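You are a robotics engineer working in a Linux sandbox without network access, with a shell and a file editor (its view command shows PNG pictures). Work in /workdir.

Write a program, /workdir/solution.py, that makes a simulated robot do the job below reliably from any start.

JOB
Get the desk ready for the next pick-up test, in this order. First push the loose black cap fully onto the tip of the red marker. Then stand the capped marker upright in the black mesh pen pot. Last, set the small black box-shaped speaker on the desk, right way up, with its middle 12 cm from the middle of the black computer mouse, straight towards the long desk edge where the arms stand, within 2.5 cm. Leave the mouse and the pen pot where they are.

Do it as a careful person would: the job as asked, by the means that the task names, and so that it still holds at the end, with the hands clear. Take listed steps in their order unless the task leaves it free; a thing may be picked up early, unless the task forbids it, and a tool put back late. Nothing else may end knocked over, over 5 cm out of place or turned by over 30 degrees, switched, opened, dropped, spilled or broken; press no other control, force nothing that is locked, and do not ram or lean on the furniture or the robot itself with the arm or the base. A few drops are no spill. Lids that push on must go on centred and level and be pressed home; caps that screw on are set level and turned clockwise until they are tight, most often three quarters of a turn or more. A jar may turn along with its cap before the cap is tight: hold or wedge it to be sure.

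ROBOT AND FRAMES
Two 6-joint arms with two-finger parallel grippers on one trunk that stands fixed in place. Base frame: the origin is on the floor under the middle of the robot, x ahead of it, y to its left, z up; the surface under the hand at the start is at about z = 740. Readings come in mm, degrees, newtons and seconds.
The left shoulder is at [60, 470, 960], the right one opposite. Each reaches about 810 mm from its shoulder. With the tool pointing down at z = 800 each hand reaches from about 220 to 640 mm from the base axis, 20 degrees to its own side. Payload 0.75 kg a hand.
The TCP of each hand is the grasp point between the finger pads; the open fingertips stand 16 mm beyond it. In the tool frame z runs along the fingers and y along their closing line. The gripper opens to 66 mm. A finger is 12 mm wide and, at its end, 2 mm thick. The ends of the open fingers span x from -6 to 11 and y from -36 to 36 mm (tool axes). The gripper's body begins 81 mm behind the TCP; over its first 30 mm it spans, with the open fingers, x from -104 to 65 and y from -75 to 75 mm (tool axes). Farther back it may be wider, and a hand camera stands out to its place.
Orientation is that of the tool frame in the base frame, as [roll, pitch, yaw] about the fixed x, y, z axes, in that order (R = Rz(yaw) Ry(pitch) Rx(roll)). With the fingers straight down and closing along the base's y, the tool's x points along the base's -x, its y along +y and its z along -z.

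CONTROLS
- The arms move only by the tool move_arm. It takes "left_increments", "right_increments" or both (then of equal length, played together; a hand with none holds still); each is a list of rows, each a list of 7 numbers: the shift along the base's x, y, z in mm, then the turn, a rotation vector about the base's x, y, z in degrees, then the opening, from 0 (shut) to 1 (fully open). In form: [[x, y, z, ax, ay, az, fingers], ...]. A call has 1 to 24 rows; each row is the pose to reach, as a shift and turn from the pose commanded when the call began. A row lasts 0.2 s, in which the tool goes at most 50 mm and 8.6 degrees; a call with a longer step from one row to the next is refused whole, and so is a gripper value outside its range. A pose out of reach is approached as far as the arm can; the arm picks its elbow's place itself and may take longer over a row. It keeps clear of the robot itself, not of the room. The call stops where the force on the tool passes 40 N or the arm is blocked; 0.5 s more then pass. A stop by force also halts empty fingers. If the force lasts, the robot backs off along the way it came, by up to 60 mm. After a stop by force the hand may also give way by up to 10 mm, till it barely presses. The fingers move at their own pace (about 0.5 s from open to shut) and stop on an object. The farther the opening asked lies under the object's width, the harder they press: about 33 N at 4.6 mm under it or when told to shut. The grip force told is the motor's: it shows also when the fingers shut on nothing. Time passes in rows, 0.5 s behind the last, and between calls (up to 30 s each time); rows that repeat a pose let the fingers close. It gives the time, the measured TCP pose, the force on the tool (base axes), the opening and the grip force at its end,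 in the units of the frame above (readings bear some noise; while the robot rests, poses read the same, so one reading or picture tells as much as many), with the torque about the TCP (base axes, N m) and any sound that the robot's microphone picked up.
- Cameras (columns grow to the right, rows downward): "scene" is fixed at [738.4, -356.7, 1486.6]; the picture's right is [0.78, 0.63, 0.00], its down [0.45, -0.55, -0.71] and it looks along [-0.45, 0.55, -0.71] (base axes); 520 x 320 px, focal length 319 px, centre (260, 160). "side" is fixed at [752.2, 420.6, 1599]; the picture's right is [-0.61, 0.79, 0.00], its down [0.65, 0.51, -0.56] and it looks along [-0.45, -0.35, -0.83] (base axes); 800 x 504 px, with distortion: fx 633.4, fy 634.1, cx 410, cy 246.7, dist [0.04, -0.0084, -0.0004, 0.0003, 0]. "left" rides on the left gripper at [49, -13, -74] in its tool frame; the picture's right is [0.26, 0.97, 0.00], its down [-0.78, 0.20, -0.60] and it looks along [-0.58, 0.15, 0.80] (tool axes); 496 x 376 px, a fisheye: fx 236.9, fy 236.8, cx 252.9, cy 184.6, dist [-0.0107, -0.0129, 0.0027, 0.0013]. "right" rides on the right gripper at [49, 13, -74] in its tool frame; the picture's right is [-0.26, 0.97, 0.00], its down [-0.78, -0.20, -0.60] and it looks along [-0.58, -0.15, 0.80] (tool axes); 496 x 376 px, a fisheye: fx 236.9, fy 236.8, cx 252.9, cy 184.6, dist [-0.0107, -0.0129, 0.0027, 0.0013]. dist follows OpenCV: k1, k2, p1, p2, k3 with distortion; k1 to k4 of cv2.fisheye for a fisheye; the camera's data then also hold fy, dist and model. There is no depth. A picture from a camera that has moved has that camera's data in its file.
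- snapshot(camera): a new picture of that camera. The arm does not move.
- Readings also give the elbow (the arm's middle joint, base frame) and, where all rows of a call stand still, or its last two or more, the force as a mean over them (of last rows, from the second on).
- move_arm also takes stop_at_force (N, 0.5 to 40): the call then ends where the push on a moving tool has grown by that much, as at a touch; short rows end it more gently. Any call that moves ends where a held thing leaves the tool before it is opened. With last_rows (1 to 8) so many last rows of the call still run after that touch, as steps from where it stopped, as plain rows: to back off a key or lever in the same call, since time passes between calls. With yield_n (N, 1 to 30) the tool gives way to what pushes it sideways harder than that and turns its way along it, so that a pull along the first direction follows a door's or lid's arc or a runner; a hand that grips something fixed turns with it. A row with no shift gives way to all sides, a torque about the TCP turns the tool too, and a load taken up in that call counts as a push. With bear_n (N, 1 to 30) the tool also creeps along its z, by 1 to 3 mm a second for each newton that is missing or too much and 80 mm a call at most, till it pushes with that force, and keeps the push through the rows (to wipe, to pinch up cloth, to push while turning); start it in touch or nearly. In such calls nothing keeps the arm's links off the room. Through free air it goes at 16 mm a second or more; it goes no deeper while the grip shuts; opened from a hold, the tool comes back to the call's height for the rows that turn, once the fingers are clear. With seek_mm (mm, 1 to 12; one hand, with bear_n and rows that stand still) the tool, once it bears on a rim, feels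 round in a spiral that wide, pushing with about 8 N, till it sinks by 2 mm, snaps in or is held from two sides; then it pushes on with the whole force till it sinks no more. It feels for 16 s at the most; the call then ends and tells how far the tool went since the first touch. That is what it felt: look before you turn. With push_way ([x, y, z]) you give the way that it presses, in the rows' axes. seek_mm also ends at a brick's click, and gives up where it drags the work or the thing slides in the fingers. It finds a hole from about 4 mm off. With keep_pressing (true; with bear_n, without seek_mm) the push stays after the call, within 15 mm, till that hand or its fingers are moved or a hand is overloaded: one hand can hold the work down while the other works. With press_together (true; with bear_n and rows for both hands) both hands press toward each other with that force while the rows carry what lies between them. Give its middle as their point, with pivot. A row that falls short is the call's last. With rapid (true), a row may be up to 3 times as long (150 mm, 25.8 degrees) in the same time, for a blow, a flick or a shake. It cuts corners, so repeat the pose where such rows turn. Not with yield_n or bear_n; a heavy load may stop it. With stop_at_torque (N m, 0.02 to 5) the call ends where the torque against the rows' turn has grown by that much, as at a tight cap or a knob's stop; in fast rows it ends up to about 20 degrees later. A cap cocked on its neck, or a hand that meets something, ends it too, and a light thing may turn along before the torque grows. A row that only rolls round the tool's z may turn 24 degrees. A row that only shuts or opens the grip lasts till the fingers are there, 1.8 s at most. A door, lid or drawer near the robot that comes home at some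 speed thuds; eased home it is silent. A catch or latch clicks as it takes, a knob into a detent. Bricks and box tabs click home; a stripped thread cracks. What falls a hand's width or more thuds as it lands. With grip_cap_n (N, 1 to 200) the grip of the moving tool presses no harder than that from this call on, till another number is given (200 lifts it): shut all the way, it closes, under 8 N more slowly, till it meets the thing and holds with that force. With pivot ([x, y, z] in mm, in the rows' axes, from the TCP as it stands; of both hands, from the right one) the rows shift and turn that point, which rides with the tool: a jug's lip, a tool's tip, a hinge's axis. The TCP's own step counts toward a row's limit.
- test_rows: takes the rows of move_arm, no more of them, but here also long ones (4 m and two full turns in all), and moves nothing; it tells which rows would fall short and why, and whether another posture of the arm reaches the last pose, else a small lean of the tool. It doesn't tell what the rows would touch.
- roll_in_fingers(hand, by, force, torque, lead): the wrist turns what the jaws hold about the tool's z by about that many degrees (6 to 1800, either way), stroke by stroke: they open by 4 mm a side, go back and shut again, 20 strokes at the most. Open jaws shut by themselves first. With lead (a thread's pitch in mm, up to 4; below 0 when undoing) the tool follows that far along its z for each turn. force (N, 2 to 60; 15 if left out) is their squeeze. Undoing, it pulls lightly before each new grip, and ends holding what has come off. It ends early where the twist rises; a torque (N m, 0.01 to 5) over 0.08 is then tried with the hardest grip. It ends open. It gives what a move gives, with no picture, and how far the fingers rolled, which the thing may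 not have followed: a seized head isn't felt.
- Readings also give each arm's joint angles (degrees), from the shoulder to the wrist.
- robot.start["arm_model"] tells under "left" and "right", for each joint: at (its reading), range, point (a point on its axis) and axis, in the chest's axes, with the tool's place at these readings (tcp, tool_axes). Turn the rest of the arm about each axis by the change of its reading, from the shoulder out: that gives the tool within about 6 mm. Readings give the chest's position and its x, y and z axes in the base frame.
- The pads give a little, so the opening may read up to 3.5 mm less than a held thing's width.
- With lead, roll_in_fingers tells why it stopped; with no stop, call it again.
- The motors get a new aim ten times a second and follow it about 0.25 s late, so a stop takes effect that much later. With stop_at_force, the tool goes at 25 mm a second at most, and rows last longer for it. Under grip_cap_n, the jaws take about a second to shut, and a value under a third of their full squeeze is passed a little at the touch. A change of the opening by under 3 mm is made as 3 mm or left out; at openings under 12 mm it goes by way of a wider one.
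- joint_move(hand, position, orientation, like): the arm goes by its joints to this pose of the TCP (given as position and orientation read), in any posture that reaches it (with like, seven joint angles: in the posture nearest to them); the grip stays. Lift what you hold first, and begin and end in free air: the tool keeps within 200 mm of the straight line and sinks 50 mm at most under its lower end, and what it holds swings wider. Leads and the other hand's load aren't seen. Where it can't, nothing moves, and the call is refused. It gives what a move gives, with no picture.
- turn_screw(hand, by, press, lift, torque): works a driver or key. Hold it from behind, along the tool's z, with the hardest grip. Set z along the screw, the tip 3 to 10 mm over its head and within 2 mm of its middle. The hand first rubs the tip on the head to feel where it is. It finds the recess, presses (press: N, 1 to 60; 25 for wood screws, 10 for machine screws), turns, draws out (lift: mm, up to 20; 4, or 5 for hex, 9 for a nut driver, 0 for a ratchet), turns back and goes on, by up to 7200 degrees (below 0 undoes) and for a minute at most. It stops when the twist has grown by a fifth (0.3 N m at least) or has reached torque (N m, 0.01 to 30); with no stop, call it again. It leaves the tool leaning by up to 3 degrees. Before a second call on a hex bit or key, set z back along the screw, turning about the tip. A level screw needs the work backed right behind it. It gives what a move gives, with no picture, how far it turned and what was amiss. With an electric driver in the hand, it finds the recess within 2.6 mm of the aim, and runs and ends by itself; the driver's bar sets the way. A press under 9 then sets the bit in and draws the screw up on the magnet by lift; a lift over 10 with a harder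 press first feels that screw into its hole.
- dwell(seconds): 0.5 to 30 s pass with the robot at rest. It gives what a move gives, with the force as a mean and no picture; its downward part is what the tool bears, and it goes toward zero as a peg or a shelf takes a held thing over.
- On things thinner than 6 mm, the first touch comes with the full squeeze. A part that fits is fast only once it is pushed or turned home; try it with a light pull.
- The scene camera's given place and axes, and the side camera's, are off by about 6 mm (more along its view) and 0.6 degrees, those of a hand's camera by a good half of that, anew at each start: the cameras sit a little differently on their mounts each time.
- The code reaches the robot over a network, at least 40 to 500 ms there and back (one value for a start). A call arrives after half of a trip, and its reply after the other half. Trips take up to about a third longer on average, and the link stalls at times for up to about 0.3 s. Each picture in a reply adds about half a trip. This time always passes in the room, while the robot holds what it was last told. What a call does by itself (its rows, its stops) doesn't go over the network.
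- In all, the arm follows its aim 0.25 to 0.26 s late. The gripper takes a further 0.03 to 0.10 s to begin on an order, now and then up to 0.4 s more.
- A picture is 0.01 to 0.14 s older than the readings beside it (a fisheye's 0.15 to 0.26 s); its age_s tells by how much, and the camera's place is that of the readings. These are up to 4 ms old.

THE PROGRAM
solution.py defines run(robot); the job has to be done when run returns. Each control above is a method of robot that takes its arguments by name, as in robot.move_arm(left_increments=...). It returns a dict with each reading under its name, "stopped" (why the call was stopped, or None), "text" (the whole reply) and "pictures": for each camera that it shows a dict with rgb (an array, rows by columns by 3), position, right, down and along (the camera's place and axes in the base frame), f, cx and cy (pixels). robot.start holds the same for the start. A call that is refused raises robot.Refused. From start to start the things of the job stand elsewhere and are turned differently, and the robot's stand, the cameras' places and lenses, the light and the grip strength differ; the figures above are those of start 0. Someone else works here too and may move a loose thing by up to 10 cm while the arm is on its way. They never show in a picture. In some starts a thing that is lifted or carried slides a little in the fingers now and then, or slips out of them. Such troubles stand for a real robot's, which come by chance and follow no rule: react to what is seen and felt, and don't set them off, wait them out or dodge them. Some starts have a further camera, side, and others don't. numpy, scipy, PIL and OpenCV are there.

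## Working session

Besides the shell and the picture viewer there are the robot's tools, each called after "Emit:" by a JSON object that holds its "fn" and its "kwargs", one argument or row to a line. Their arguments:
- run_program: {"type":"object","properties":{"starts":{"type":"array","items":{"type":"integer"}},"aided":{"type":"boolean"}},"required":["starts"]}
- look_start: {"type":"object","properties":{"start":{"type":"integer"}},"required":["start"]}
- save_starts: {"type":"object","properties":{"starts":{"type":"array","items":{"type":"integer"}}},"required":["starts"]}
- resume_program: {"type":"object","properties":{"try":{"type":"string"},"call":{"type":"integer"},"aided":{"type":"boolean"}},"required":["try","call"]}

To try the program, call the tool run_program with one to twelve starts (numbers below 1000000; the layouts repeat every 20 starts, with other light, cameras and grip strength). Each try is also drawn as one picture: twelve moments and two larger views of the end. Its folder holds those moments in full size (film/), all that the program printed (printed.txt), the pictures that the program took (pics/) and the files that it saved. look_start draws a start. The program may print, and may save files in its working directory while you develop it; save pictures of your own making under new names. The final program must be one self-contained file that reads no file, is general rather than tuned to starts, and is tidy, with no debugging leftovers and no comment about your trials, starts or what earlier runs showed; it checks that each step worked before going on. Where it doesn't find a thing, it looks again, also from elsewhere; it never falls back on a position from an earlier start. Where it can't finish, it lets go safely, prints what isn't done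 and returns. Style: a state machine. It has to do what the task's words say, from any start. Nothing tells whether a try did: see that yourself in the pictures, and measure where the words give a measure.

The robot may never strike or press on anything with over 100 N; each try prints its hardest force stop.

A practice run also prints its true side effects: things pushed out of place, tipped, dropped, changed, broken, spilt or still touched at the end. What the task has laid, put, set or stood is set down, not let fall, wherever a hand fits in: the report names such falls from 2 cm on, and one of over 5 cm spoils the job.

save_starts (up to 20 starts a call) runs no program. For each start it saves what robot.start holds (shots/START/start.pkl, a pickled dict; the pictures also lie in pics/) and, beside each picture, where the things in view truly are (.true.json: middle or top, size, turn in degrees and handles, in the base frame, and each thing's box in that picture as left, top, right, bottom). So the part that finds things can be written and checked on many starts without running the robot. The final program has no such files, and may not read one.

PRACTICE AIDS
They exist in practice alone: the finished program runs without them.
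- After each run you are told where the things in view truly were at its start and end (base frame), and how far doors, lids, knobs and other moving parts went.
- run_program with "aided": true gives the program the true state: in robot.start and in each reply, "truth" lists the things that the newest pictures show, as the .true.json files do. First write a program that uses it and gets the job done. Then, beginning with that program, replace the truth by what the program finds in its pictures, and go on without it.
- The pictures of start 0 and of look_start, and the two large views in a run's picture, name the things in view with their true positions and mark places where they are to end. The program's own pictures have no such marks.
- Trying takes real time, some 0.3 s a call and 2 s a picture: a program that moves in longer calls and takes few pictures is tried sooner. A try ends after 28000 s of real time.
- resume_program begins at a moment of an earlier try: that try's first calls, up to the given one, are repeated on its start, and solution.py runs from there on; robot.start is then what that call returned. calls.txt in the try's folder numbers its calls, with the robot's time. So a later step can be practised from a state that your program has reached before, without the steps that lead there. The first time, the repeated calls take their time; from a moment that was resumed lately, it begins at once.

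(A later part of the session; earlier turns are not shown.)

View /workdir/runs/064_start421/film.png

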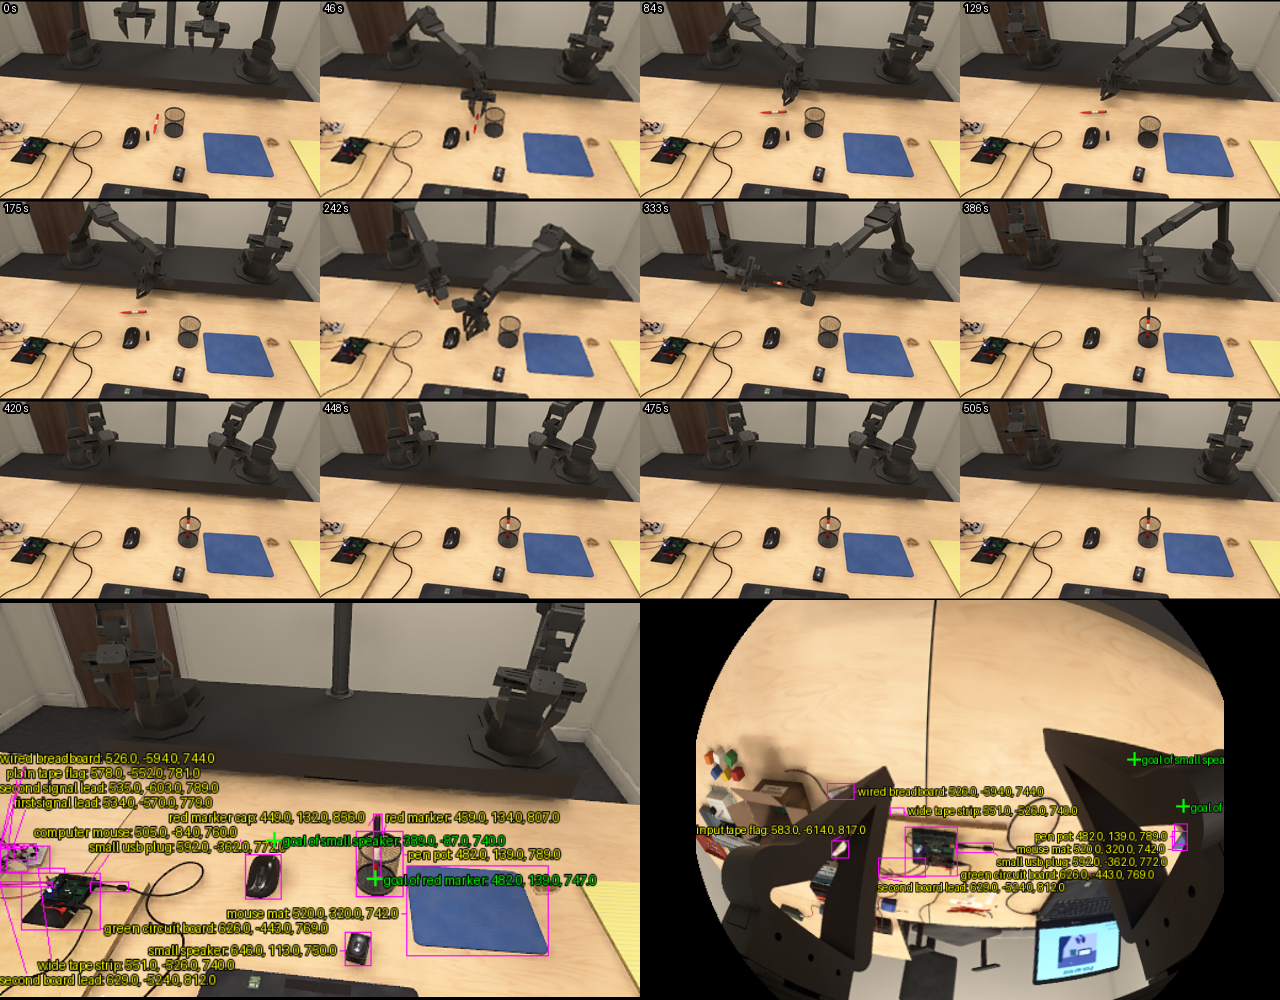

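```bash
cd /workdir && wc -l src/*; cat src/f_*.py
```

```text
    72 src/a_head.py
   187 src/b_shapes.py
   206 src/c_vision.py
   400 src/d_arm.py
   199 src/e_eyes.py
   240 src/f_plan.py
   194 src/g_join.py
   451 src/h_job.py
  1949 total
# ---------------------------------------------------------------- planning

DOWN = frame(X, -Y)     # the tool's axes with the fingers straight down


@dataclass(frozen=True)
class Grips:
    """The ways to take a thing off the desk."""
    height: float       # of the point between the pads
    clear: float        # height of the fingertips
    opening: float      # of the fingers on their way down
    places: tuple       # of that point, along the thing's heading
    headings: tuple     # of the tool's x, from the thing's heading
    pitches: tuple      # the most welcome one first
    rolls: tuple = (0,)
    twists: tuple = (0,)
    offset: float = 0   # of the point between the pads from their middle line, along the tool's x


ROLLS = (0, -6, 6, -12, 12)
SQUARE = (0, 90, 180, 270)
ALL_ROUND = tuple(range(0, 360, 10))
GRIPS = {MARKER: Grips(6, 0.5, 30, (8,), (0,), (28, 21), ROLLS),
         CAP: Grips(37, 27, 40, (0,), ALL_ROUND, (-35, -28, -42), offset=-2),
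         FALLEN_CAP: Grips(6.5, 0.5, 30, (-12,), (0,), (34, 26), ROLLS),
         CAPPED: Grips(6, 0.5, 30, (55,), (180,), (34, 26), ROLLS),
         SPEAKER: Grips(10, 1.5, 66, (0,), SQUARE, (-10, 5, -24, 20, -35, -43), (0, -7, 7), (0, -15, 15)),
         OVERTURNED: Grips(10, 1.5, 66, (0,), SQUARE, (-48,), (0, -7, 7), (0, -15, 15)),
         ON_SIDE: Grips(17.5, 9.5, 66, (0,), (90,), (42,)),
         ON_END: Grips(23, 15, 66, (0,), (90,), (42,))}


def grip_sets(shape):
    """The grips on a shape, in sets that each hold it in the same way."""
    sets = [GRIPS[shape]]
    if sets[0].headings == SQUARE:
        sets = [replace(sets[0], headings=(0, 180), opening=54), replace(sets[0], headings=(90, 270))]
    return [replace(grips, pitches=(pitch,)) for grips in sets for pitch in grips.pitches]


def any_grips(shape):
    """All ways to take a thing that is only to be put elsewhere."""
    if shape is CAP:
        return GRIPS[CAP]
    if shape.name == 'speaker':
        headings = (90, 270) if shape in (ON_SIDE, ON_END) else SQUARE
        return replace(GRIPS[SPEAKER], height=GRIPS[shape].height, clear=GRIPS[shape].clear, headings=headings)
    places = {MARKER: (0, 17, -17, -30, -42, -54), CAPPED: (0, 26, -26, 52, -52), FALLEN_CAP: (0, 14, -14)}[shape]
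    return replace(GRIPS[shape], opening=25, places=places, headings=(0, 180), pitches=(0, 15, -15, 30, -30, -42),
                   rolls=ROLLS + (-20, 20), twists=(0, -25, 25))


@dataclass
class Pose:
    """A pose of the tool, what it costs, and how the thing sits in the fingers there."""
    cost: float = np.inf
    position: np.ndarray = None
    axes: np.ndarray = None
    held: Held = None

    def back(self, distance):
        return self.position - distance * self.axes[:, 2]


def cheapest(arm, positions, axes, costs, ways, things, opening):
    """The index and the cost of the best of many poses, each with the shifts from which it is approached."""
    joints = arm.solve(positions + ways, axes)
    costs = costs + arm.strain(joints).max(0)
    best = 0, np.inf
    for few in np.array_split(np.argsort(costs), len(costs) // 40 + 1):
        if costs[few[0]] >= best[1]:
            break
        gaps = gap_to_room(arm.spheres(joints[:, few], opening, False), things).min(0)
        totals = costs[few] + crowding(gaps) + (np.maximum(14 - gaps, 0) / 2) ** 2
        best = min(best, (few[np.argmin(totals)], totals.min()), key=lambda pair: pair[1])
    return best


def unlike(axes, like):
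    """What it costs to turn away from axes that were chosen before, if any."""
    return 0 if like is None else (norm(turn_vector(axes @ like.T)) / 12) ** 2


def grasp_poses(thing, grips):
    """Positions, axes and costs of all grips on a thing, and how each holds it."""
    place, heading, pitch, roll, twist = grid(grips.places, grips.headings, grips.pitches, grips.rolls, grips.twists).T
    level = about(Z, heading) @ DOWN @ about(Y, pitch)
    ahead, along = -level[:, 2, 0], -level[:, 2, 2]
    depth = FINGERTIP + (5 * abs(ahead) + grips.clear - grips.height) / along
    pads, points = PAD + grips.offset * X + depth[:, None] * Z, place[:, None] * X + grips.height * Z
    axes = about(Z, thing.heading + heading + twist) @ about(X, roll) @ DOWN @ about(Y, pitch)
    raised = np.radians(abs(roll))[:, None] * (thing.shape.size[1] / 2 + 3) * Z
    positions = thing.base + points @ about(Z, thing.heading).T + raised - apply(axes, pads)
    costs = (roll / 8) ** 2 + (place / 60) ** 2 + abs(pitch - GRIPS[thing.shape].pitches[0]) / 25
    costs += (twist / (13 if thing.shape.name == 'speaker' else 6)) ** 2    # a long thing swings out as it lines up
    if thing.shape is SPEAKER:
        costs += np.where(heading % 180, 1, 1.5 * (pitch < -30))    # its long sides catch on slanting fingers
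    rest = about(Z, heading * (thing.shape.period == 0)) @ thing.shape.axes     # a round thing faces the hand
    return positions, axes, costs, inverse(level) @ rest, pads + apply(inverse(level), thing.shape.origin - points)


def plan_grasp(arm, thing, grips, others, like=None):
    """The best grip on a thing."""
    positions, axes, costs, held_axes, held_origins = grasp_poses(thing, grips)
    ways = -np.array([0, 40, 100])[:, None, None] * axes[..., 2]
    best, cost = cheapest(arm, positions, axes, costs + unlike(axes, like), ways, others, grips.opening)
    return Pose(cost, positions[best], axes[best], Held(thing.shape, held_axes[best], held_origins[best]))


def plan_set_down(arm, held, spots, headings, others, costs=0):
    """The best way to set a held thing down, of the given spots and headings."""
    positions, axes = held.tool_pose(*held.shape.pose(np.insert(spots, 2, DESK, axis=-1), headings))
    ways = np.stack([0 * positions, 0 * positions + 30 * Z, -60 * axes[..., 2]])
    best, cost = cheapest(arm, positions, axes, costs, ways, others, GRIPS[held.shape].opening)
    return Pose(cost, positions[best], axes[best], held)


def plan_levelling(arm, axes, origin, others):
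    """The pose that puts a held thing into a pose on the desk, as nearly level as the hand can hold it."""
    held, parts = arm.held, np.linspace(1, 0, 5)
    level_position, level_axes = held.tool_pose(axes, origin)
    tools = turn(parts[:, None] * turn_vector(level_axes @ arm.axes.T)) @ arm.axes
    positions = level_position + (level_axes - tools) @ PINCH
    best, cost = cheapest(arm, positions, tools, 40 * (1 - parts), np.zeros((1, 1, 3)), others, arm.opening)
    return Pose(cost, positions[best], tools[best], held)


def plan_delivery(arm, held, spot, others):
    return plan_set_down(arm, held, np.tile(spot, (len(ALL_ROUND), 1)), np.array(ALL_ROUND), others)


def bare_spots(shape, aside, others, eyes):
    """Places and headings for a thing, at these distances to the left, and what their lack of room costs."""
    options = grid(np.arange(290, 520, 30), aside, np.arange(0, 360, 20))
    bases, headings = np.insert(options[:, :2], 2, DESK, axis=1), options[:, 2]
    ends = bases + np.array([-0.5, 0, 0.5])[:, None, None] * shape.size[0] * about(Z, headings)[..., 0]
    room = np.min([eyes.room_at(ends) - 15] + [thing.distance(ends) - 0.7 * thing.shape.size[2] for thing in others],
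                  axis=(0, 1))
    return bases, headings, 2 * crowding(0.4 * room)


def plan_waiting(arm, ahead, others, eyes):
    """Where a hand may keep its load just over the desk, out of the other hand's way and about so far ahead."""
    bases, headings, costs = bare_spots(arm.held.shape, arm.side * np.arange(230, 360, 30), others, eyes)
    return plan_set_down(arm, arm.held, bases[:, :2], headings, others, costs + abs(bases[:, 0] - ahead) / 100)


def plan_relay(arm, held, takers, others, eyes):
    """The best way to set a held thing on bare desk, well off the platform, where a taker has a good grip on it."""
    shape = held.shape
    bases, headings, costs = bare_spots(shape, np.arange(-210, 211, 30), others, eyes)
    grips = replace(GRIPS[shape], rolls=(0,), twists=(0,), pitches=GRIPS[shape].pitches[:2])
    positions, axes, grip_costs, _, _ = grasp_poses(Thing(shape, np.zeros(3), 0), grips)
    rests = about(Z, headings)[:, None]
    taking = np.min([taker.strain(taker.solve(bases[:, None] + apply(rests, positions), rests @ axes)) + grip_costs
                     for taker in takers], axis=(0, 2))
    costs += norm(bases - arm.position) / 300 + np.maximum(PLATFORM_EDGE + 150 - bases[:, 0], 0) / 10
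    setting = arm.strain(arm.solve(*held.tool_pose(*shape.pose(bases, headings))))
    few = np.argsort(costs + setting + 2 * taking)[:80]
    taking = [min(plan_grasp(taker, Thing(shape, bases[k], headings[k]), grips, others).cost for taker in takers)
              for k in few]
    return plan_set_down(arm, held, bases[few, :2], headings[few], others, costs[few] + 2 * np.array(taking))


def plan_standing(arm, held, pot, others, like=None):
    """The best way to stand the capped marker in the pot, leaning a little towards the wall near its foot.

    It is given less lean towards the hand than away from it, so that the cap's edge stays clear of the rim.
    """
    heading, lean = grid(ALL_ROUND, [-7, 3]).T
    axes = about(Z, heading) @ about(Y, lean * np.sign(held.axes[2, 2])) @ frame(Z, Y)
    feet = pot.base + 13 * unit(axes[..., 0] * [1, 1, 0]) + 4 * Z
    positions, tools = held.tool_pose(axes, feet + MARKER_LENGTH * axes[..., 0])
    ways = np.array([0, 60, 115])[:, None, None] * Z
    best, cost = cheapest(arm, positions, tools, 0.5 * (lean > 0) + unlike(tools, like), ways, others, 40)
    return Pose(cost, positions[best], tools[best], held)


def with_cap_on(cap):
    """How the capped marker sits in the fingers that hold its cap."""
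    return Held(CAPPED, cap.axes * [-1, -1, 1], cap.origin - CAP_DEPTH * cap.axes[:, 0])


def tipped_up(held):
    """How a speaker that is not upright sits in the same fingers, after a quarter turn towards upright."""
    x, y, z = held.axes.T
    if held.shape is OVERTURNED:
        shape, side = (ON_END, x) if abs(x[2]) > abs(y[2]) else (ON_SIDE, y)
        axes = frame(np.cross(side, z) * np.sign(side[2]), z)
    else:
        along = x if held.shape is ON_SIDE else z
        shape, axes = SPEAKER, frame(along, np.cross(along, y))
    return Held(shape, axes, held.origin + (held.shape.size[2] * z - shape.size[2] * axes[:, 2]) / 2)


def plan_meeting(holder, capper, things, eyes, random):
    """The meeting poses in which the hands are at ease, and both cameras see the parts against bare desk."""
    arms = holder, capper, capper, capper
    middle = np.array([370, 0, DESK + 190, 0, 20, 180, 0])
    widths = np.array([70, 90, 50, 90, 25, 110, 12])
    options, costs = np.empty((0, 8)), np.empty(0)
    for count, narrowing in ((9000, 0), (1500, 0.2), (800, 0.08)):
        if narrowing:
            trials = options[np.argsort(costs)[random.integers(0, 10, count)]]
            trials[:, :7] += narrowing * widths * random.normal(size=(count, 7))
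        else:
            trials = np.c_[middle + widths * random.normal(size=(count, 7)), random.choice([-1, 1], count)]
        poses = meeting_poses(holder, capper, trials)
        joints = [arm.solve(*pose) for arm, pose in zip(arms, poses)]
        cost = ((trials[:, 6] / 14) ** 2 + abs(trials[:, 2] - DESK) / 100 + (np.minimum(trials[:, 4], 0) / 8) ** 2
                + sum(Arm.strain(q) + np.maximum(Arm.STRETCHED + 8 - q[:, 2], 0) / 2 for q in joints[:3])
                + 0.1 * Arm.strain(joints[3]))
        few = np.argsort(cost)[:160]
        spheres = [arm.spheres(q[few]) for arm, q in zip(arms, joints)]
        gaps = [np.minimum(gap_to_room(each, things), each[0][..., 2].min(-1) - DESK) for each in spheres]
        cost = (cost[few] + crowding(gap_between(*[(c[:, r > 7.5], r[r > 7.5]) for c, r in spheres[:2]]))
                + crowding(gaps[0] / 2) + crowding(np.min([gaps[1], gaps[2], gaps[3] + 10], axis=0) / 2))
        for position, axes in poses[:2]:
            eye = position[few] + apply(axes[few], HAND_CAMERA)
            ray = unit(trials[few, :3] - eye)
            behind = eye + ray * ((DESK + np.c_[[0, 40, 80]] - eye[:, 2]) / np.minimum(ray[:, 2], -0.01))[..., None]
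            room = np.min([eyes.room_at(behind[0]), *[thing.distance(behind).min(0) for thing in things]], axis=0)
            cost += 7 * np.clip(1 - room / 80, 0, 1) ** 2
        options, costs = np.vstack([options, trials[few]]), np.append(costs, cost)
    return [Pose(costs.min(), *pose) for pose in meeting_poses(holder, capper, options[np.argmin(costs)])]


def meeting_poses(holder, capper, values):
    """Tool poses of the marker's hand, and of the cap's hand with the cap home, just before the tip and well off it.

    The values are the tip's place; the marker's bearing, slope and roll; and the roll between the hands,
    as its excess over a quarter turn and its sense.
    """
    bearing, slope, roll, excess, sense = np.moveaxis(values[..., 3:], -1, 0)
    marker = about(Z, bearing) @ about(Y, -slope) @ about(X, roll)
    cap = marker @ about(X, sense * (90 + excess)) * [-1, -1, 1]
    return [holder.held.tool_pose(marker, values[..., :3])] + [
        capper.held.tool_pose(cap, values[..., :3] + gap * marker[..., 0]) for gap in (-CAP_DEPTH, FIRST_GAP, 80)]
```

```bash
cd /workdir && sed -n 1,150p src/h_job.py
```

```text
# ---------------------------------------------------------------- the job

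SPEAKER_OFFSET = np.array([-120.0, 0])      # from the mouse, towards the desk's edge at the robot
LOOKOUTS = [(480, 110), (600, 40), (400, 20), (560, 220)]
FARTHEST_MOVE = 140     # of a thing that someone else shifts
MOST_TROUBLES, MOST_PICKS = 14, 24


@dataclass
class Route:
    """How a thing gets into a hand: `arm` takes it, and sets it down for the `takers` if there are any."""
    cost: float
    name: str
    arm: Arm
    grips: Grips
    takers: list = None


class Job:
    """The state machine: each state is a method that gives the next one, or None at the end."""

    def __init__(self, robot):
        self.robot = robot
        self.mishaps = Trouble, robot.Refused, ValueError, cv2.error
        self.body = Body(robot)
        self.arms = self.body.arms
        self.eyes = Eyes(self.body)
        self.random = np.random.default_rng(0)
        self.things, self.picks = {}, []
        self.lost = set()       # the names of things that have been moved, it is not yet known where to
        self.misses = []        # the arms and grips with which a pick has failed
        self.troubles = Counter()   # by the state in which they came
        self.looked = 0         # the number of moves made when the desk was last seen
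        self.join = None        # while the cap is being put on
        self.relay = None       # an arm that is to set its load down, and the arms that are to take it
        self.deliveries = 0     # how often the speaker has been set down before the mouse
        self.capped = self.stood = self.placed = False

    def run(self):
        state = self.begin
        while state:
            try:
                state = state()
            except self.mishaps as trouble:
                print(f'{state.__name__}: {trouble}')
                self.troubles[state.__name__] += 1
                hopeful = sum(self.troubles.values()) < MOST_TROUBLES and len(self.picks) < MOST_PICKS
                state = self.recover if hopeful else self.give_up
        steps = {'capping the marker': self.capped, 'standing the marker in the pot': self.stood,
                 'setting the speaker down before the mouse': self.placed}
        undone = [step for step, done in steps.items() if not done]
        print('Not done: ' + '; '.join(undone) if undone else 'The desk is ready.')

    # ---- states

    def begin(self):
        pictures = self.robot.start['pictures']
        for arm in self.arms:
            self.eyes.calibrate(arm, pictures[arm.name])
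        self.things = self.eyes.survey(self.on_desk(), pictures)
        return self.survey if self.needed() - set(self.things) else self.choose

    def survey(self):
        """Look at the whole desk, from other places too if need be, and judge what is done."""
        found, doubtful = {}, {}
        for lookout in LOOKOUTS:
            for arm in sorted(self.arms, key=lambda a: not a.held):
                self.withdraw(arm, lookout if lookout[1] > 100 or arm.side > 0 else (lookout[0], 250))
            before = {name: thing.xy for name, thing in self.things.items()}
            for name, thing in self.eyes.survey(self.on_desk()).items():
                if thing.score > 0.55 or norm(thing.xy - before.get(name, np.inf)) < FARTHEST_MOVE:
                    found[name] = self.note(best_first([thing, found.get(name, thing)])[0])
                else:
                    doubtful[name] = best_first([thing, doubtful.get(name, thing)])[0]
            self.looked = self.body.moves
            if self.capped and not self.holder('marker') and 'pot' in found:
                lying = 'marker' in found and found['marker'].score > 0.7
                self.stood = self.eyes.red_in(found['pot']) and (self.stood or not lying)
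            if self.stood:
                self.things.pop('marker', None)
            unsure = any(thing.shape in (FALLEN_CAP, ON_SIDE, ON_END) and thing.score < 0.9 for thing in found.values())
            if self.needed() <= set(found) and not unsure:
                break
        hidden = set(self.things) - self.lost if any(arm.held for arm in self.arms) else set()  # by a waiting hand
        for name in sorted(self.needed() - set(found) - hidden):
            if name not in doubtful:
                raise Trouble(f'the {name} is not in sight')
            self.note(doubtful[name])
        self.placed = self.stood and self.speaker_in_place()
        return self.choose

    def choose(self):
        if self.relay:
            return self.pass_on
        if not self.capped:
            return self.cap_marker if self.holder('marker') and self.holder('cap') else self.fetch_parts
        if not self.stood:
            return self.stand_marker if self.holder('marker') else self.fetch_marker
        if not self.placed:
            if self.holder('speaker'):
                return self.place_speaker
            return self.fetch_speaker if self.things['speaker'].shape is SPEAKER else self.turn_speaker
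        return None

    def fetch_parts(self):
        """Take the next step towards having the marker in one hand and the cap in the other."""
        plans = []
        for holder, capper in (self.arms, self.arms[::-1]):
            if self.holder('marker') in (None, holder) and self.holder('cap') in (None, capper):
                plans.append([self.route(name, [arm], sequel) for name, arm, sequel in (
                    ('marker', holder, lambda arm, held: 0),
                    ('cap', capper, lambda arm, held: self.standing(arm, with_cap_on(held)).cost)) if not arm.held])
        routes = min(plans, key=lambda plan: sum(min(route.cost, 1000) for route in plan))
        return self.take(min(routes, key=lambda r: (np.isinf(r.cost), self.hemmed_in(r.name), not r.takers)))

    def fetch_marker(self):
        return self.take(self.route('marker', self.arms, lambda arm, held: self.standing(arm, held).cost))

    def fetch_speaker(self):
        return self.take(self.route('speaker', self.arms, lambda arm, held: self.delivery(arm, held).cost))

    def turn_speaker(self):
        """Give a speaker that has fallen over a quarter turn towards upright."""
        route = self.route('speaker', self.arms, lambda arm, held: self.relaying(arm, tipped_up(held), self.arms).cost)
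        self.take(route)
        if not route.takers:
            route.arm.held = tipped_up(route.arm.held)
            self.relay = route.arm, self.arms
        return self.choose

    def pass_on(self):
        """Set a thing on bare desk, where it can be taken with a better grip."""
        arm, takers = self.relay
        self.put_aside(arm, takers)
        self.relay = None
        return self.survey

    def cap_marker(self):
        body, holder, capper = self.body, self.holder('marker'), self.holder('cap')
        for arm, patience in ((capper, 3), (holder, 4)):
            self.eyes.check_hold(arm)
            hopeless = self.troubles['cap_marker'] >= patience * self.picks.count(arm.held.shape.name)
            if hopeless or not arm.held.fit_for_capping():
                self.relay = arm, [arm]
                return self.choose
        holding, _, capping, waiting = plan_meeting(holder, capper, self.others(), self.eyes, self.random)
        if not np.isfinite(holding.cost):
            raise Trouble('the hands cannot meet')
        self.travel(capper, waiting.position, waiting.axes)
        self.travel(holder, holding.position, holding.axes)
```

```bash
cd /workdir && sed -n 150,160p src/h_job.py; echo ...; sed -n 205,380p src/h_job.py; sed -n 436,451p src/h_job.py
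```

```text
        self.travel(holder, holding.position, holding.axes)
        self.glance()
        body.settle(holder, holding.position, holding.axes, within=4)
        self.join = Join(body, self.eyes, holder, capper)
        body.reach(capper, capping.position, capping.axes, within=4)
        self.join.slide_on(self.random)
        self.join.press()
        capper.held = with_cap_on(Held(CAP, *self.join.in_fingers(1, self.join.values)))
        self.capped, self.join = True, None
        body.open(holder, 40)
        body.glide(holder, holder.position - 55 * holder.axes[:, 2], holder.axes)
...
        """Set down what the hands hold, as low as can be, and take them away."""
        for arm in self.arms:
            for step in (self.rise, self.put_aside, self.withdraw):
                try:
                    step(arm)
                except self.mishaps as trouble:
                    print(f'give_up: {trouble}')

    # ---- what is where

    def holder(self, name):
        return next((arm for arm in self.arms if arm.held and arm.held.shape.name == name), None)

    def on_desk(self):
        """The shapes that may be on the desk now."""
        parts = [CAPPED] if self.capped else [MARKER, CAP] + [FALLEN_CAP] * bool(self.troubles or 'cap' in self.picks)
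        speaker = [SPEAKER] + [ON_SIDE, ON_END] * ('speaker' in self.picks)
        return [shape for shape in [MOUSE, POT] + speaker + parts if not self.holder(shape.name)]

    def needed(self):
        return {shape.name for shape in self.on_desk()} - ({'marker'} if self.stood else set())

    def note(self, thing):
        """Take over a sighting; a thing that is still where it was keeps the way that it faces."""
        known = self.things.get(thing.shape.name)
        if known and known.near(thing, 30, 30):
            thing.heading = known.heading + wrap(thing.heading - known.heading, thing.shape.period or 360)
        self.things[thing.shape.name] = thing
        self.lost.discard(thing.shape.name)
        return thing

    def speaker_in_place(self):
        speaker, goal = self.things.get('speaker'), self.things['mouse'].xy + SPEAKER_OFFSET
        allowed = min(10 + 2 * self.deliveries, 20)
        return bool(speaker) and speaker.shape is SPEAKER and norm(speaker.xy - goal) < allowed

    def others(self, *names):
        """The things on the desk, but for the named ones; a lost one fills all the room where it may be."""
        things = dict(self.things)
        if self.stood:
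            things['pot'] = replace(things['pot'], shape=FULL_POT)
        for name in self.lost:
            things[name] = replace(things[name], shape=things[name].shape.widened(100))
        return [thing for name, thing in things.items() if name not in names]

    def glance(self):
        """Make sure that nobody has moved a thing while the hands were on their way."""
        if self.looked == self.body.moves:
            return
        self.looked = self.body.moves
        found, moved = self.eyes.survey([thing.shape for thing in self.things.values()]), []
        for name, known in list(self.things.items()):
            distance = norm(found[name].xy - known.xy) if name in found else np.inf
            turned = distance <= 28 and found[name].score > 1 and not known.near(found[name], 30, 60)
            if 28 < distance < FARTHEST_MOVE or (turned and name == 'marker'):
                moved.append(name)
                self.note(found[name])
            elif distance > 28 and name in {'pot', 'mouse'} - self.lost and self.eyes.gone(known):
                moved.append(name)
                self.lost.add(name)
        if moved:
            raise Trouble('moved meanwhile: ' + ', '.join(moved))

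    def look_closely(self, arm, name, within, needed=True):
        """See where a thing is from a hand; the others are taken to be as far from where they were seen."""
        self.glance()
        thing = self.eyes.close_look(arm, self.things[name], within)
        if thing is None and needed:
            raise Trouble(f'the {name} is not where it was')
        thing = thing or self.things[name]
        shift = np.append(np.clip(thing.xy - self.things[name].xy, -15, 15), 0)
        self.things = {key: replace(other, base=other.base + shift) for key, other in self.things.items()}
        self.things[name] = thing
        return thing

    # ---- plans

    @staticmethod
    def feasible(pose, goal):
        if not np.isfinite(pose.cost):
            raise Trouble(f'the hand cannot get at the {goal}')
        return pose

    def standing(self, arm, held, like=None):
        return plan_standing(arm, held, self.things['pot'], self.others('pot', 'marker', 'cap'), like)

    def delivery(self, arm, held):
        return plan_delivery(arm, held, self.things['mouse'].xy + SPEAKER_OFFSET, self.others('speaker'))

    def relaying(self, arm, held, takers):
        return plan_relay(arm, held, takers, self.others(held.shape.name), self.eyes)

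    def hemmed_in(self, name):
        """Whether the marker or the cap is much easier to take once the other one is out of the way."""
        thing = self.things[name]
        now, later = [min(plan_grasp(arm, thing, any_grips(thing.shape), others).cost for arm in self.arms)
                      for others in (self.others(name), self.others('marker', 'cap'))]
        return now > later + 8

    def route(self, name, arms, sequel):
        """The cheapest way to get a thing into one of some hands, counting the cost of what follows."""
        thing, others = self.things[name], self.others(name)
        routes, sequels = [], {}
        for arm in arms:
            for grips in grip_sets(thing.shape):
                pose = plan_grasp(arm, thing, grips, others)
                following = sequel(arm, pose.held)
                sequels[arm] = min(following, sequels.get(arm, np.inf))
                routes.append(Route(pose.cost + following, name, arm, grips))
        least = min(sequels.values())
        for arm in self.arms:
            cost = plan_grasp(arm, thing, any_grips(thing.shape), others).cost + 6 * bool(arm.held)
            routes.append(Route(cost + least + 7 + 4 * self.picks.count(name), name, arm, any_grips(thing.shape),
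                                [taker for taker in arms if sequels[taker] < least + 2]))
        return min(routes, key=lambda route: route.cost + 4 * self.misses.count((route.arm, route.grips)))

    # ---- moves

    def travel(self, arm, position, axes):
        self.glance()
        self.body.travel(arm, position, axes, self.others(), self.eyes.room_at)

    def take(self, route):
        arm = self.feasible(route, route.name).arm
        if len(self.picks) >= MOST_PICKS:
            raise Trouble('too many attempts')
        self.put_aside(arm)
        self.withdraw(self.body.other(arm))
        self.misses.append((arm, route.grips))
        self.pick(arm, route.name, route.grips)
        self.misses.pop()
        self.relay = route.takers and (arm, route.takers)
        return self.choose

    def pick(self, arm, name, grips):
        """Close in on a thing, looking at it twice on the way, and lift it."""
        body = self.body
        pose = self.feasible(plan_grasp(arm, self.things[name], grips, self.others(name)), name)
        arm.grip = grips.opening / FULL_OPENING
        self.travel(arm, pose.back(100), arm.as_read(pose.axes))
        for within, distance in zip((9, 6), (55, 22) if name == 'speaker' else (38, 12)):
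            thing = self.look_closely(arm, name, within)
            pose = self.feasible(plan_grasp(arm, thing, grips, self.others(name), pose.axes), name)
            body.reach(arm, pose.back(distance), arm.as_read(pose.axes), within=1 + distance / 12)
        axes = arm.as_read(pose.axes)
        if grips.clear > 8:
            body.reach(arm, pose.position, axes, step=8)
        else:
            body.reach(arm, pose.position + (11 if name == 'speaker' else 6) * Z, axes, step=8)
            if name != 'speaker':
                body.open(arm, 19)
            height = body.touch_down(arm, pose.position - grips.clear * Z, axes)
            if height > pose.position[2] + 11:
                raise Trouble(f'a finger has landed on the {name}')
            position = np.append(pose.position[:2], height + grips.clear + 1)
            body.glide(arm, position, axes)
            if arm.position[2] > position[2] + 4:       # a joint has stuck and then jerked
                body.glide(arm, position, axes, free=False)
        body.shut(arm)
        self.picks.append(name)
        width = thing.shape.size[int(abs(pose.held.axes[1, 1]) > 0.5)]
        if not width - (3.7 if name == 'cap' else 5) < arm.opening < width + 2.5:
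            body.open(arm, grips.opening)
            raise Trouble(f'the fingers have not closed properly on the {name}')
        arm.held = pose.held
        del self.things[name]
        body.glide(arm, arm.position + 25 * Z, arm.axes, step=12)

    def put_aside(self, arm, takers=None):
        """Set what a hand holds on bare desk."""
        if arm.held:
            self.withdraw(self.body.other(arm))
            pose = self.relaying(arm, arm.held, takers or [arm])
            if not np.isfinite(pose.cost):
                pose = self.relaying(arm, arm.held.as_taken or arm.held, self.arms)
            self.set_down(arm, self.feasible(pose, 'bare desk'))
            if min(gap_to_room(spheres, self.others()), (spheres[0][:, 2] - radii).min() - DESK) > 20:
                break
        if lift:
            self.body.glide(arm, arm.position + lift * Z, arm.axes, step=15)

    def withdraw(self, arm, lookout=(480, 330)):
        """Take a hand out of the other's way: up to a lookout, or with its load low over bare desk."""
        pose = plan_waiting(arm, lookout[0] - 190, self.others(), self.eyes) if arm.held else Pose()
        position, axes = (pose.position + 25 * Z, pose.axes) if np.isfinite(pose.cost) else arm.lookout(*lookout)
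        if norm(position - arm.position) > 30:
            arm.grip = 0 if arm.held else 1
            self.travel(arm, position, axes)


def run(robot):
    Job(robot).run()
```

```bash
cd /workdir && sed -n 1,275p src/d_arm.py; cat v/mc.py
```

```text
# ---------------------------------------------------------------- arms

FULL_OPENING = 66.0
PLATFORM_EDGE, PLATFORM_TOP = 190.0, 860.0
PAD = np.array([2.5, 0, 0])     # middle line of the finger pads, in the tool's axes
PINCH = PAD + 10 * Z            # the point about which a held thing swings
FINGERTIP = 16.4
HAND_CAMERA = np.array([49.0, 0, -74])
FIRST_GAP = 30.0                # between the tip and the cap where the hands meet


def finger_spheres():
    """Spheres (x, y, z, radius) that fill one finger; y counts from its pad."""
    spheres = []
    for z in (14, 9, 3, -4, -12, -21, -31, -42, -54, -66):
        low, high = -2.3 - 0.3 * (17 - z), 7.4 + 0.2 * (17 - z)
        thickness = min(1.5 + (0.42 if z > -25 else 0.66) * (17 - z), 44)
        radius = np.clip(thickness / 2, 2.5, 12)
        for x in np.linspace(low + radius, high - radius, 3 if z > 0 else 2):
            spheres += [(x, y, z, radius) for y in {radius, max(radius, thickness - radius)}]
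    return np.array(spheres)


FINGER_SPHERES = finger_spheres()
HAND_SPHERES = np.array(
    [(x, y, -95, 22) for x in (-5, 15) for y in (-56, -28, 0, 28, 56)]
    + [(-80, 0, -108, 30), (-42, 0, -120, 20), (52, -14, -82, 19), (52, 14, -82, 19), (45, 0, -108, 22),
       (0, 0, -135, 36), (0, 0, -170, 38), (0, 0, -205, 40)], float)


class Trouble(Exception):
    """A step did not go as planned; the desk has to be looked at again."""


@dataclass(eq=False)
class Held:
    """A thing in the fingers: the axes and origin of its outline, in the tool's axes."""
    shape: Shape
    axes: np.ndarray
    origin: np.ndarray
    as_taken: 'Held' = None
    DOUBT = np.array([4, 0.6, 2.5, 5, 0.8])    # of the values that `moved` takes

    def moved(self, values):
        """Axes and origin after a shift (3 values) and a turn (2) between the pads, which close along y."""
        ways = self.axes.T if abs(self.axes[1, 1]) > 0.5 else self.axes.T[[1, 0, 2]]
        twist = turn(values[..., 3:5] @ ways[1:])
        return twist @ self.axes, PINCH + apply(twist, self.origin - PINCH) + values[..., :3] @ ways

    def tool_pose(self, axes, origin):
        """Where the tool is when the thing has a pose."""
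        axes = axes @ self.axes.T
        return origin - axes @ self.origin, axes

    def fit_for_capping(self):
        """Whether the marker or the cap still points out of the fingers, and is held at a good place."""
        behind = (self.origin - PAD - 12 * Z) @ self.axes[:, 0]
        least, most = (CAP_DEPTH + 6, 75) if self.shape is MARKER else (18, CAP_LENGTH - 3)
        return least < behind < most and self.axes[2, 0] > 0.2

    def spheres(self):
        if self.shape.name == 'speaker':
            centres, radius = grid([-0.5, 0.5], [-0.5, 0.5], [0, 1]) * np.subtract(self.shape.size, 20) + 10 * Z, 12
        else:
            front = CAP_LENGTH - CAP_DEPTH if self.shape is CAPPED else 0
            back = CAP_LENGTH if self.shape.name == 'cap' else MARKER_LENGTH
            centres, radius = grid(np.linspace(front - 5, 5 - back, int(back / 8)), [0], [0]), 7
        return np.insert(centres @ self.axes.T + self.origin, 3, radius, axis=1)


class Arm:
    """One arm: its kinematics, its latest readings and what it was last told."""
    SLACK = np.array([0.15, 1.0, 0.42, 0.15, 0.18, 0.1])    # what friction holds back of each joint's command
    STIFFNESS = np.array([175, 180, 380, 68, 110, 30])      # N m per radian
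    LIGHT = [0, 3, 4, 5]    # the joints of least friction
    ELBOW_OFFSET = 11.3
    STRETCHED = 64      # elbow reading under which the arm is nearly straight

    def __init__(self, name, start):
        model = start['arm_model'][name]
        points = np.array(model['point'])
        self.name, self.side = name, 1 if name == 'left' else -1
        self.shoulder = points[1] + start['chest position'][2] * Z
        self.upper, self.fore = norm(points[3] - points[1]), norm(points[5] - points[3])
        self.hand = norm(np.array(model['tcp']) - points[5])
        self.grip, self.held = 1.0, None
        self.skew = np.zeros(3)     # from the hand's axes as read to the true ones
        self.read(start)
        self.restart()
        axes, eye = camera_pose(start['pictures'][name])
        self.camera = self.axes.T @ axes, (eye - self.position) @ self.axes     # in the tool's axes

    def read(self, reply):
        self.position = np.array(reply[self.name + '_position'], float)
        self.axes = Rotation.from_euler('xyz', reply[self.name + '_orientation'], degrees=True).as_matrix()
        self.opening, self.force = reply[self.name + '_opening'], reply[self.name + '_wrist_force']
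        self.joints = self.solve(self.position, self.axes)

    def restart(self):
        """Take the measured pose as the commanded one."""
        self.command, self.sag, self.slack = self.joints, np.zeros(6), np.zeros(6)

    def links(self, joints):
        """Elbow, wrist, TCP and tool axes."""
        q = np.moveaxis(joints, -1, 0)
        swing = about(Z, q[0])
        forearm = swing @ about(Y, q[1] + q[2])
        axes = forearm @ about(Z, q[3]) @ about(Y, q[4]) @ about(Z, q[5])
        elbow = self.shoulder + self.upper * (swing @ about(Y, q[1] + self.ELBOW_OFFSET))[..., 2]
        wrist = elbow + self.fore * forearm[..., 2]
        return elbow, wrist, wrist + self.hand * axes[..., 2], axes

    def solve(self, position, axes):
        """Joint angles for tool poses; out of reach, the elbow comes out straight."""
        x, y, z = np.moveaxis(position - self.hand * axes[..., 2] - self.shoulder, -1, 0)
        bend = np.arccos(np.clip((x * x + y * y + z * z - self.upper ** 2 - self.fore ** 2)
                                 / (2 * self.upper * self.fore), -1, 1))
        lean = np.arctan2(np.hypot(x, y), z) - np.arctan2(self.fore * np.sin(bend),
                                                          self.upper + self.fore * np.cos(bend))
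        swing, lean, bend = np.degrees([np.arctan2(y, x), lean, bend])
        m = inverse(about(Z, swing) @ about(Y, lean + bend)) @ axes
        wrist = np.degrees([np.arctan2(m[..., 1, 2], m[..., 0, 2]), np.arccos(np.clip(m[..., 2, 2], -1, 1)),
                            np.arctan2(m[..., 2, 1], -m[..., 2, 0])])
        return np.stack([swing, lean - self.ELBOW_OFFSET, bend + self.ELBOW_OFFSET, *wrist], -1)

    @staticmethod
    def strain(joints):
        """How awkward postures are: under 1 is easy, infinite is not to be taken."""
        q = np.moveaxis(joints, -1, 0)
        cost = ((np.maximum(70 - q[2], 0) / 15) ** 2 + (np.maximum(q[2] - 130, 0) / 12) ** 2
                + (q[3] / 120) ** 4 + ((q[4] - 70) / 45) ** 4 + (q[5] / 155) ** 6)
        allowed = ((q[1] > -90) & (q[1] < 68) & (q[2] > 30) & (q[2] < 160) & (abs(q[3]) < 160)
                   & (q[4] > 14) & (q[4] < 121) & (abs(q[5]) < 166))
        return np.where(allowed, cost, np.inf)

    def paths(self, goal):
        """Ways for the joints to a goal, the least bent first; with a load, the lowest first."""
        def through(*corners):
            return np.vstack([np.linspace(a, b, int(np.max(abs(b - a) / [3, 3, 4, 6, 6, 7])) + 2)[1:]
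                              for a, b in zip(corners, corners[1:])])

        paths = [through(self.joints, goal)]
        for lift, fold in sorted(grid((0, 4, 8, 13, 20, 32, 45), (0, -12, 15, -25, 30)), key=norm)[1:]:
            corners = np.array([self.joints, goal]) + [0, -lift, fold, 0, 0, 0]
            if not fold or all(45 < corner[2] < 150 for corner in corners):
                paths.append(through(self.joints, *corners, goal))
        if not self.held or len(paths[0]) < 6:
            return paths
        _, _, positions, axes = self.links(paths[0])
        parts, chord = np.linspace(0, 1, len(axes) + 1)[1:, None], positions[-1] - self.position
        bulge, aside = np.minimum(4 * np.minimum(parts, 1 - parts), 1), unit(np.cross(Z, chord))
        for lift, swerve in grid((0, 15, 35, 60, 95, 140, 190), (0, 45, -45, 90, -90, 140, -140)):
            path = self.solve(self.position + parts * chord + bulge * (lift * Z + swerve * aside), axes)
            if np.isfinite(self.strain(path)).all() and abs(np.diff(np.vstack([self.joints, path]), axis=0)).max() < 18:
                paths.append(path)
        return sorted(paths, key=self.height_of)

    def height_of(self, path):
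        """How high a path takes the tool, with something added for its length and for dipping under its ends."""
        positions = self.links(np.vstack([self.joints, path]))[2]
        heights = positions[:, 2]
        dip = heights[[0, -1]].min() - heights.min()
        return heights.mean() + 3 * dip + norm(np.diff(positions, axis=0)).sum() / 12

    def eased(self, path):
        """The path, stepped wherever the shoulder and elbow of a stretched arm would turn against each other.

        Their friction would then read as a force that stops the arm; the one that raises the hand goes first.
        """
        points, nudge = [], np.array([0, 0.05, 0.05, 0, 0, 0])
        for start, end in zip([self.joints, *path], path):
            change = end - start
            if change[1] * change[2] >= 0 or min(start[2], end[2]) > self.STRETCHED:
                points.append(end)
                continue
            stairs = np.linspace(start, end, int(abs(change[2]) / 4) + 2)
            for a, b in zip(stairs, stairs[1:]):
                top = np.where(nudge, np.minimum(a, b), (a + b) / 2)
                points += [a - nudge, top - 2 * nudge, top - nudge, b]
        return points

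    def jacobian(self, point):
        """Shift of a point that rides with the tool (mm), and turn (degrees), per degree of each joint."""
        _, _, positions, axes = self.links(self.joints + 0.01 * np.vstack([np.zeros(6), np.eye(6)]))
        points = positions + apply(axes, (point - positions[0]) @ axes[0])
        return np.hstack([points[1:] - points[0], turn_vector(axes[1:] @ axes[0].T)]).T / 0.01

    def solve_lightly(self, position, axes, lever):
        """Joint angles that take a point of the tool where it is in a near pose, by the light joints alone."""
        weights, joints = np.repeat([1, 0.25], 3), self.joints.copy()
        slopes = self.jacobian(self.position + self.axes @ lever)[:, self.LIGHT] * weights[:, None]
        for _ in range(3):
            _, _, now, now_axes = self.links(joints)
            error = np.append(position - now + (axes - now_axes) @ lever, turn_vector(axes @ now_axes.T))
            joints[self.LIGHT] += np.linalg.lstsq(slopes, error * weights, rcond=0.003)[0]
        return joints

    def lean_for(self, force, point):
        """How far the joints must be told beyond where they are, to push with a force at a point."""
        torques = np.degrees(self.jacobian(point)[:3]).T @ force / 1000
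        return np.degrees(torques / self.STIFFNESS)

    def spheres(self, joints=None, opening=None, loaded=True):
        """Centres and radii of spheres that fill the fingers, the hand, the arm and what it holds."""
        elbow, wrist, position, axes = self.links(self.joints if joints is None else joints)
        finger = FINGER_SPHERES + [0, (self.opening if opening is None else opening) / 2, 0, 0]
        load = [self.held.spheres()] if self.held and loaded else []
        local = np.vstack([finger, finger * [1, -1, 1, 1], *load, HAND_SPHERES])
        steps = np.linspace(0, 1, 7)[1:, None]
        centres = [local[:, :3] @ inverse(axes) + position[..., None, :],
                   wrist[..., None, :] + steps * (elbow - wrist)[..., None, :],
                   elbow[..., None, :] + steps * (self.shoulder - elbow)[..., None, :]]
        return np.concatenate(centres, -2), np.append(local[:, 3], np.full(12, 42))

    def as_read(self, axes):
        """The axes to be read when the hand truly has the given ones."""
        return turn(-self.skew) @ axes

    def lookout(self, ahead, aside):
        """A pose from which the hand's camera looks down on a point of the desk, `aside` to its own side."""
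        target = np.array([ahead, self.side * aside, self.shoulder[2]])
        outward = unit(target - self.shoulder)
        return target - 200 * outward + (DESK + 260 - target[2]) * Z, frame(-outward, np.cross(Z, outward))

    def carried(self, axes, origin):
        """A pose in the tool's axes, in the base frame as read."""
        return self.axes @ axes, self.position + apply(self.axes, origin)


def gap_between(first, second):
    """The least gap between two sets of spheres; of the many small ones, every third is taken."""
    (a, a_radii), (b, b_radii) = [(centres[..., keep, :], radii[keep]) for centres, radii in (first, second)
                                  for keep in [(radii > 15) | (np.arange(len(radii)) % 3 == 0)]]
    return (norm(a[..., :, None, :] - b[..., None, :, :]) - a_radii[:, None] - b_radii).min((-1, -2))


def gap_to_room(spheres, things):
    """The least gap from spheres to the things and the robot's platform, and from the large ones to the desk."""
    centres, radii = spheres
    platform = np.maximum(centres[..., 0] - PLATFORM_EDGE, centres[..., 2] - PLATFORM_TOP)
    gaps = [platform[..., :-6] - radii[:-6], (centres[..., 2] - DESK - radii)[..., radii > 15]]
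    gaps += [thing.distance(centres) - radii for thing in things]
    return np.min([gap.min(-1) for gap in gaps], axis=0)


def crowding(gap):
    """What a gap to the surroundings costs."""
    return np.where(gap > 3, (np.maximum(24 - gap, 0) / 8) ** 2, np.inf)


class Body:
    """Moves the arms, making up for their joints' friction and sag."""
    FIRM_PUSH = 18      # an upward force that the joints' friction does not explain

    def __init__(self, robot):
        self.robot = robot
        self.arms = [Arm(name, robot.start) for name in ('left', 'right')]
        self.heard, self.moves = '', 0
        self.trails = {}    # by a thing's name: the places where it was last seen or carried

    def other(self, arm):
        return self.arms[arm is self.arms[0]]

    def send(self, rows, ends=None):
        """One call, with the joint commands it ends at; raises Trouble where it is stopped or a held thing is gone."""
        arguments = {arm.name + '_increments': np.asarray(table, float).tolist() for arm, table in rows.items()}
        reply = self.robot.move_arm(**arguments)
        self.moves += 1
        self.heard += str(reply.get('heard') or '')
        trouble = reply['stopped']
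        for arm in self.arms:
            before = arm.position
            arm.read(reply)
            if arm.held:
                self.trails[arm.held.shape.name] = np.linspace(before, arm.position, 5)[:, :2]
# mc.py N : shift a thing at random and see whether the planner can go on
import sys,glob,pickle,json,os
os.environ['OMP_NUM_THREADS']='1'; os.environ['OPENBLAS_NUM_THREADS']='1'
for f in sorted(glob.glob('/workdir/src/[a-z]_*.py')): exec(compile(open(f).read(),f,'exec'))
from multiprocessing import Pool
TN={'marker':('red marker',MARKER,90),'cap':('red marker cap',CAP,0),'mouse':('computer mouse',MOUSE,90),'speaker':('small speaker',SPEAKER,0),'pot':('pen pot',POT,0)}
class Rob:
    class Refused(Exception): pass
    def __init__(s,k): s.start=pickle.load(open(f'/workdir/shots/{k}/start.pkl','rb'))
def layout(k):
    T={}
    for f in glob.glob(f'/workdir/shots/{k}/pics/*.true.json'):
        j=json.load(open(f))
        for t in (j if isinstance(j,list) else j['things']): T[t['name']]=t
    return {n:Thing(s,np.array([*T[a]['centre'][:2],DESK]),T[a]['yaw']+y) for n,(a,s,y) in TN.items()}
def gap(a,b):
    s=np.array(a.shape.size); pts=grid(np.linspace(-.5,.5,21),np.linspace(-.5,.5,13),[0])*s
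    pts=a.base+pts@about(Z,a.heading).T+3*Z
    pts=pts[a.distance(pts)<0.1]
    return b.distance(pts).min()
def scenes(k,n,name,least=7):
    rnd=np.random.default_rng(k); base=layout(k)
    while n:
        a=rnd.uniform(0,2*np.pi); d=rnd.uniform(50,100); th=dict(base)
        th[name]=replace(th[name],base=th[name].base+[d*np.cos(a),d*np.sin(a),0])
        if min(gap(th[name],o) for m,o in th.items() if m!=name)>least: n-=1; yield th
def one(k):
    J=Job(Rob(k)); out=[]
    for th in scenes(k,N,NAME):
        J.things=th; c=lambda name,*w:min(plan_grasp(a,th[name],any_grips(th[name].shape),J.others(name,*w)).cost for a in J.arms)
        out.append((k,*th[NAME].xy,c('marker'),c('marker','cap'),c('marker','cap','speaker'),c('cap'),c('cap','marker'),c('speaker','marker','cap')))
    return out
if __name__=='__main__':
    N,NAME=int(sys.argv[1]),sys.argv[2]
    with Pool(os.cpu_count()) as p: o=np.array(sum(p.map(one,range(20)),[]))
    np.save(f'/tmp/mc_{NAME}.npy',o); np.set_printoptions(precision=1,suppress=True,linewidth=200)
    for i,n in enumerate(['marker','marker w/o cap','marker w/o cap,speaker','cap','cap w/o marker','speaker']): print(n,'inf',np.isinf(o[:,3+i]).mean().round(3),'>20',(o[:,3+i]>20).mean().round(3),'>10',(o[:,3+i]>10).mean().round(3))
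    print(o[np.isinf(o[:,4])|np.isinf(o[:,7])|np.isinf(o[:,8])|(np.isinf(o[:,3])&np.isinf(o[:,6]))][:25])
```

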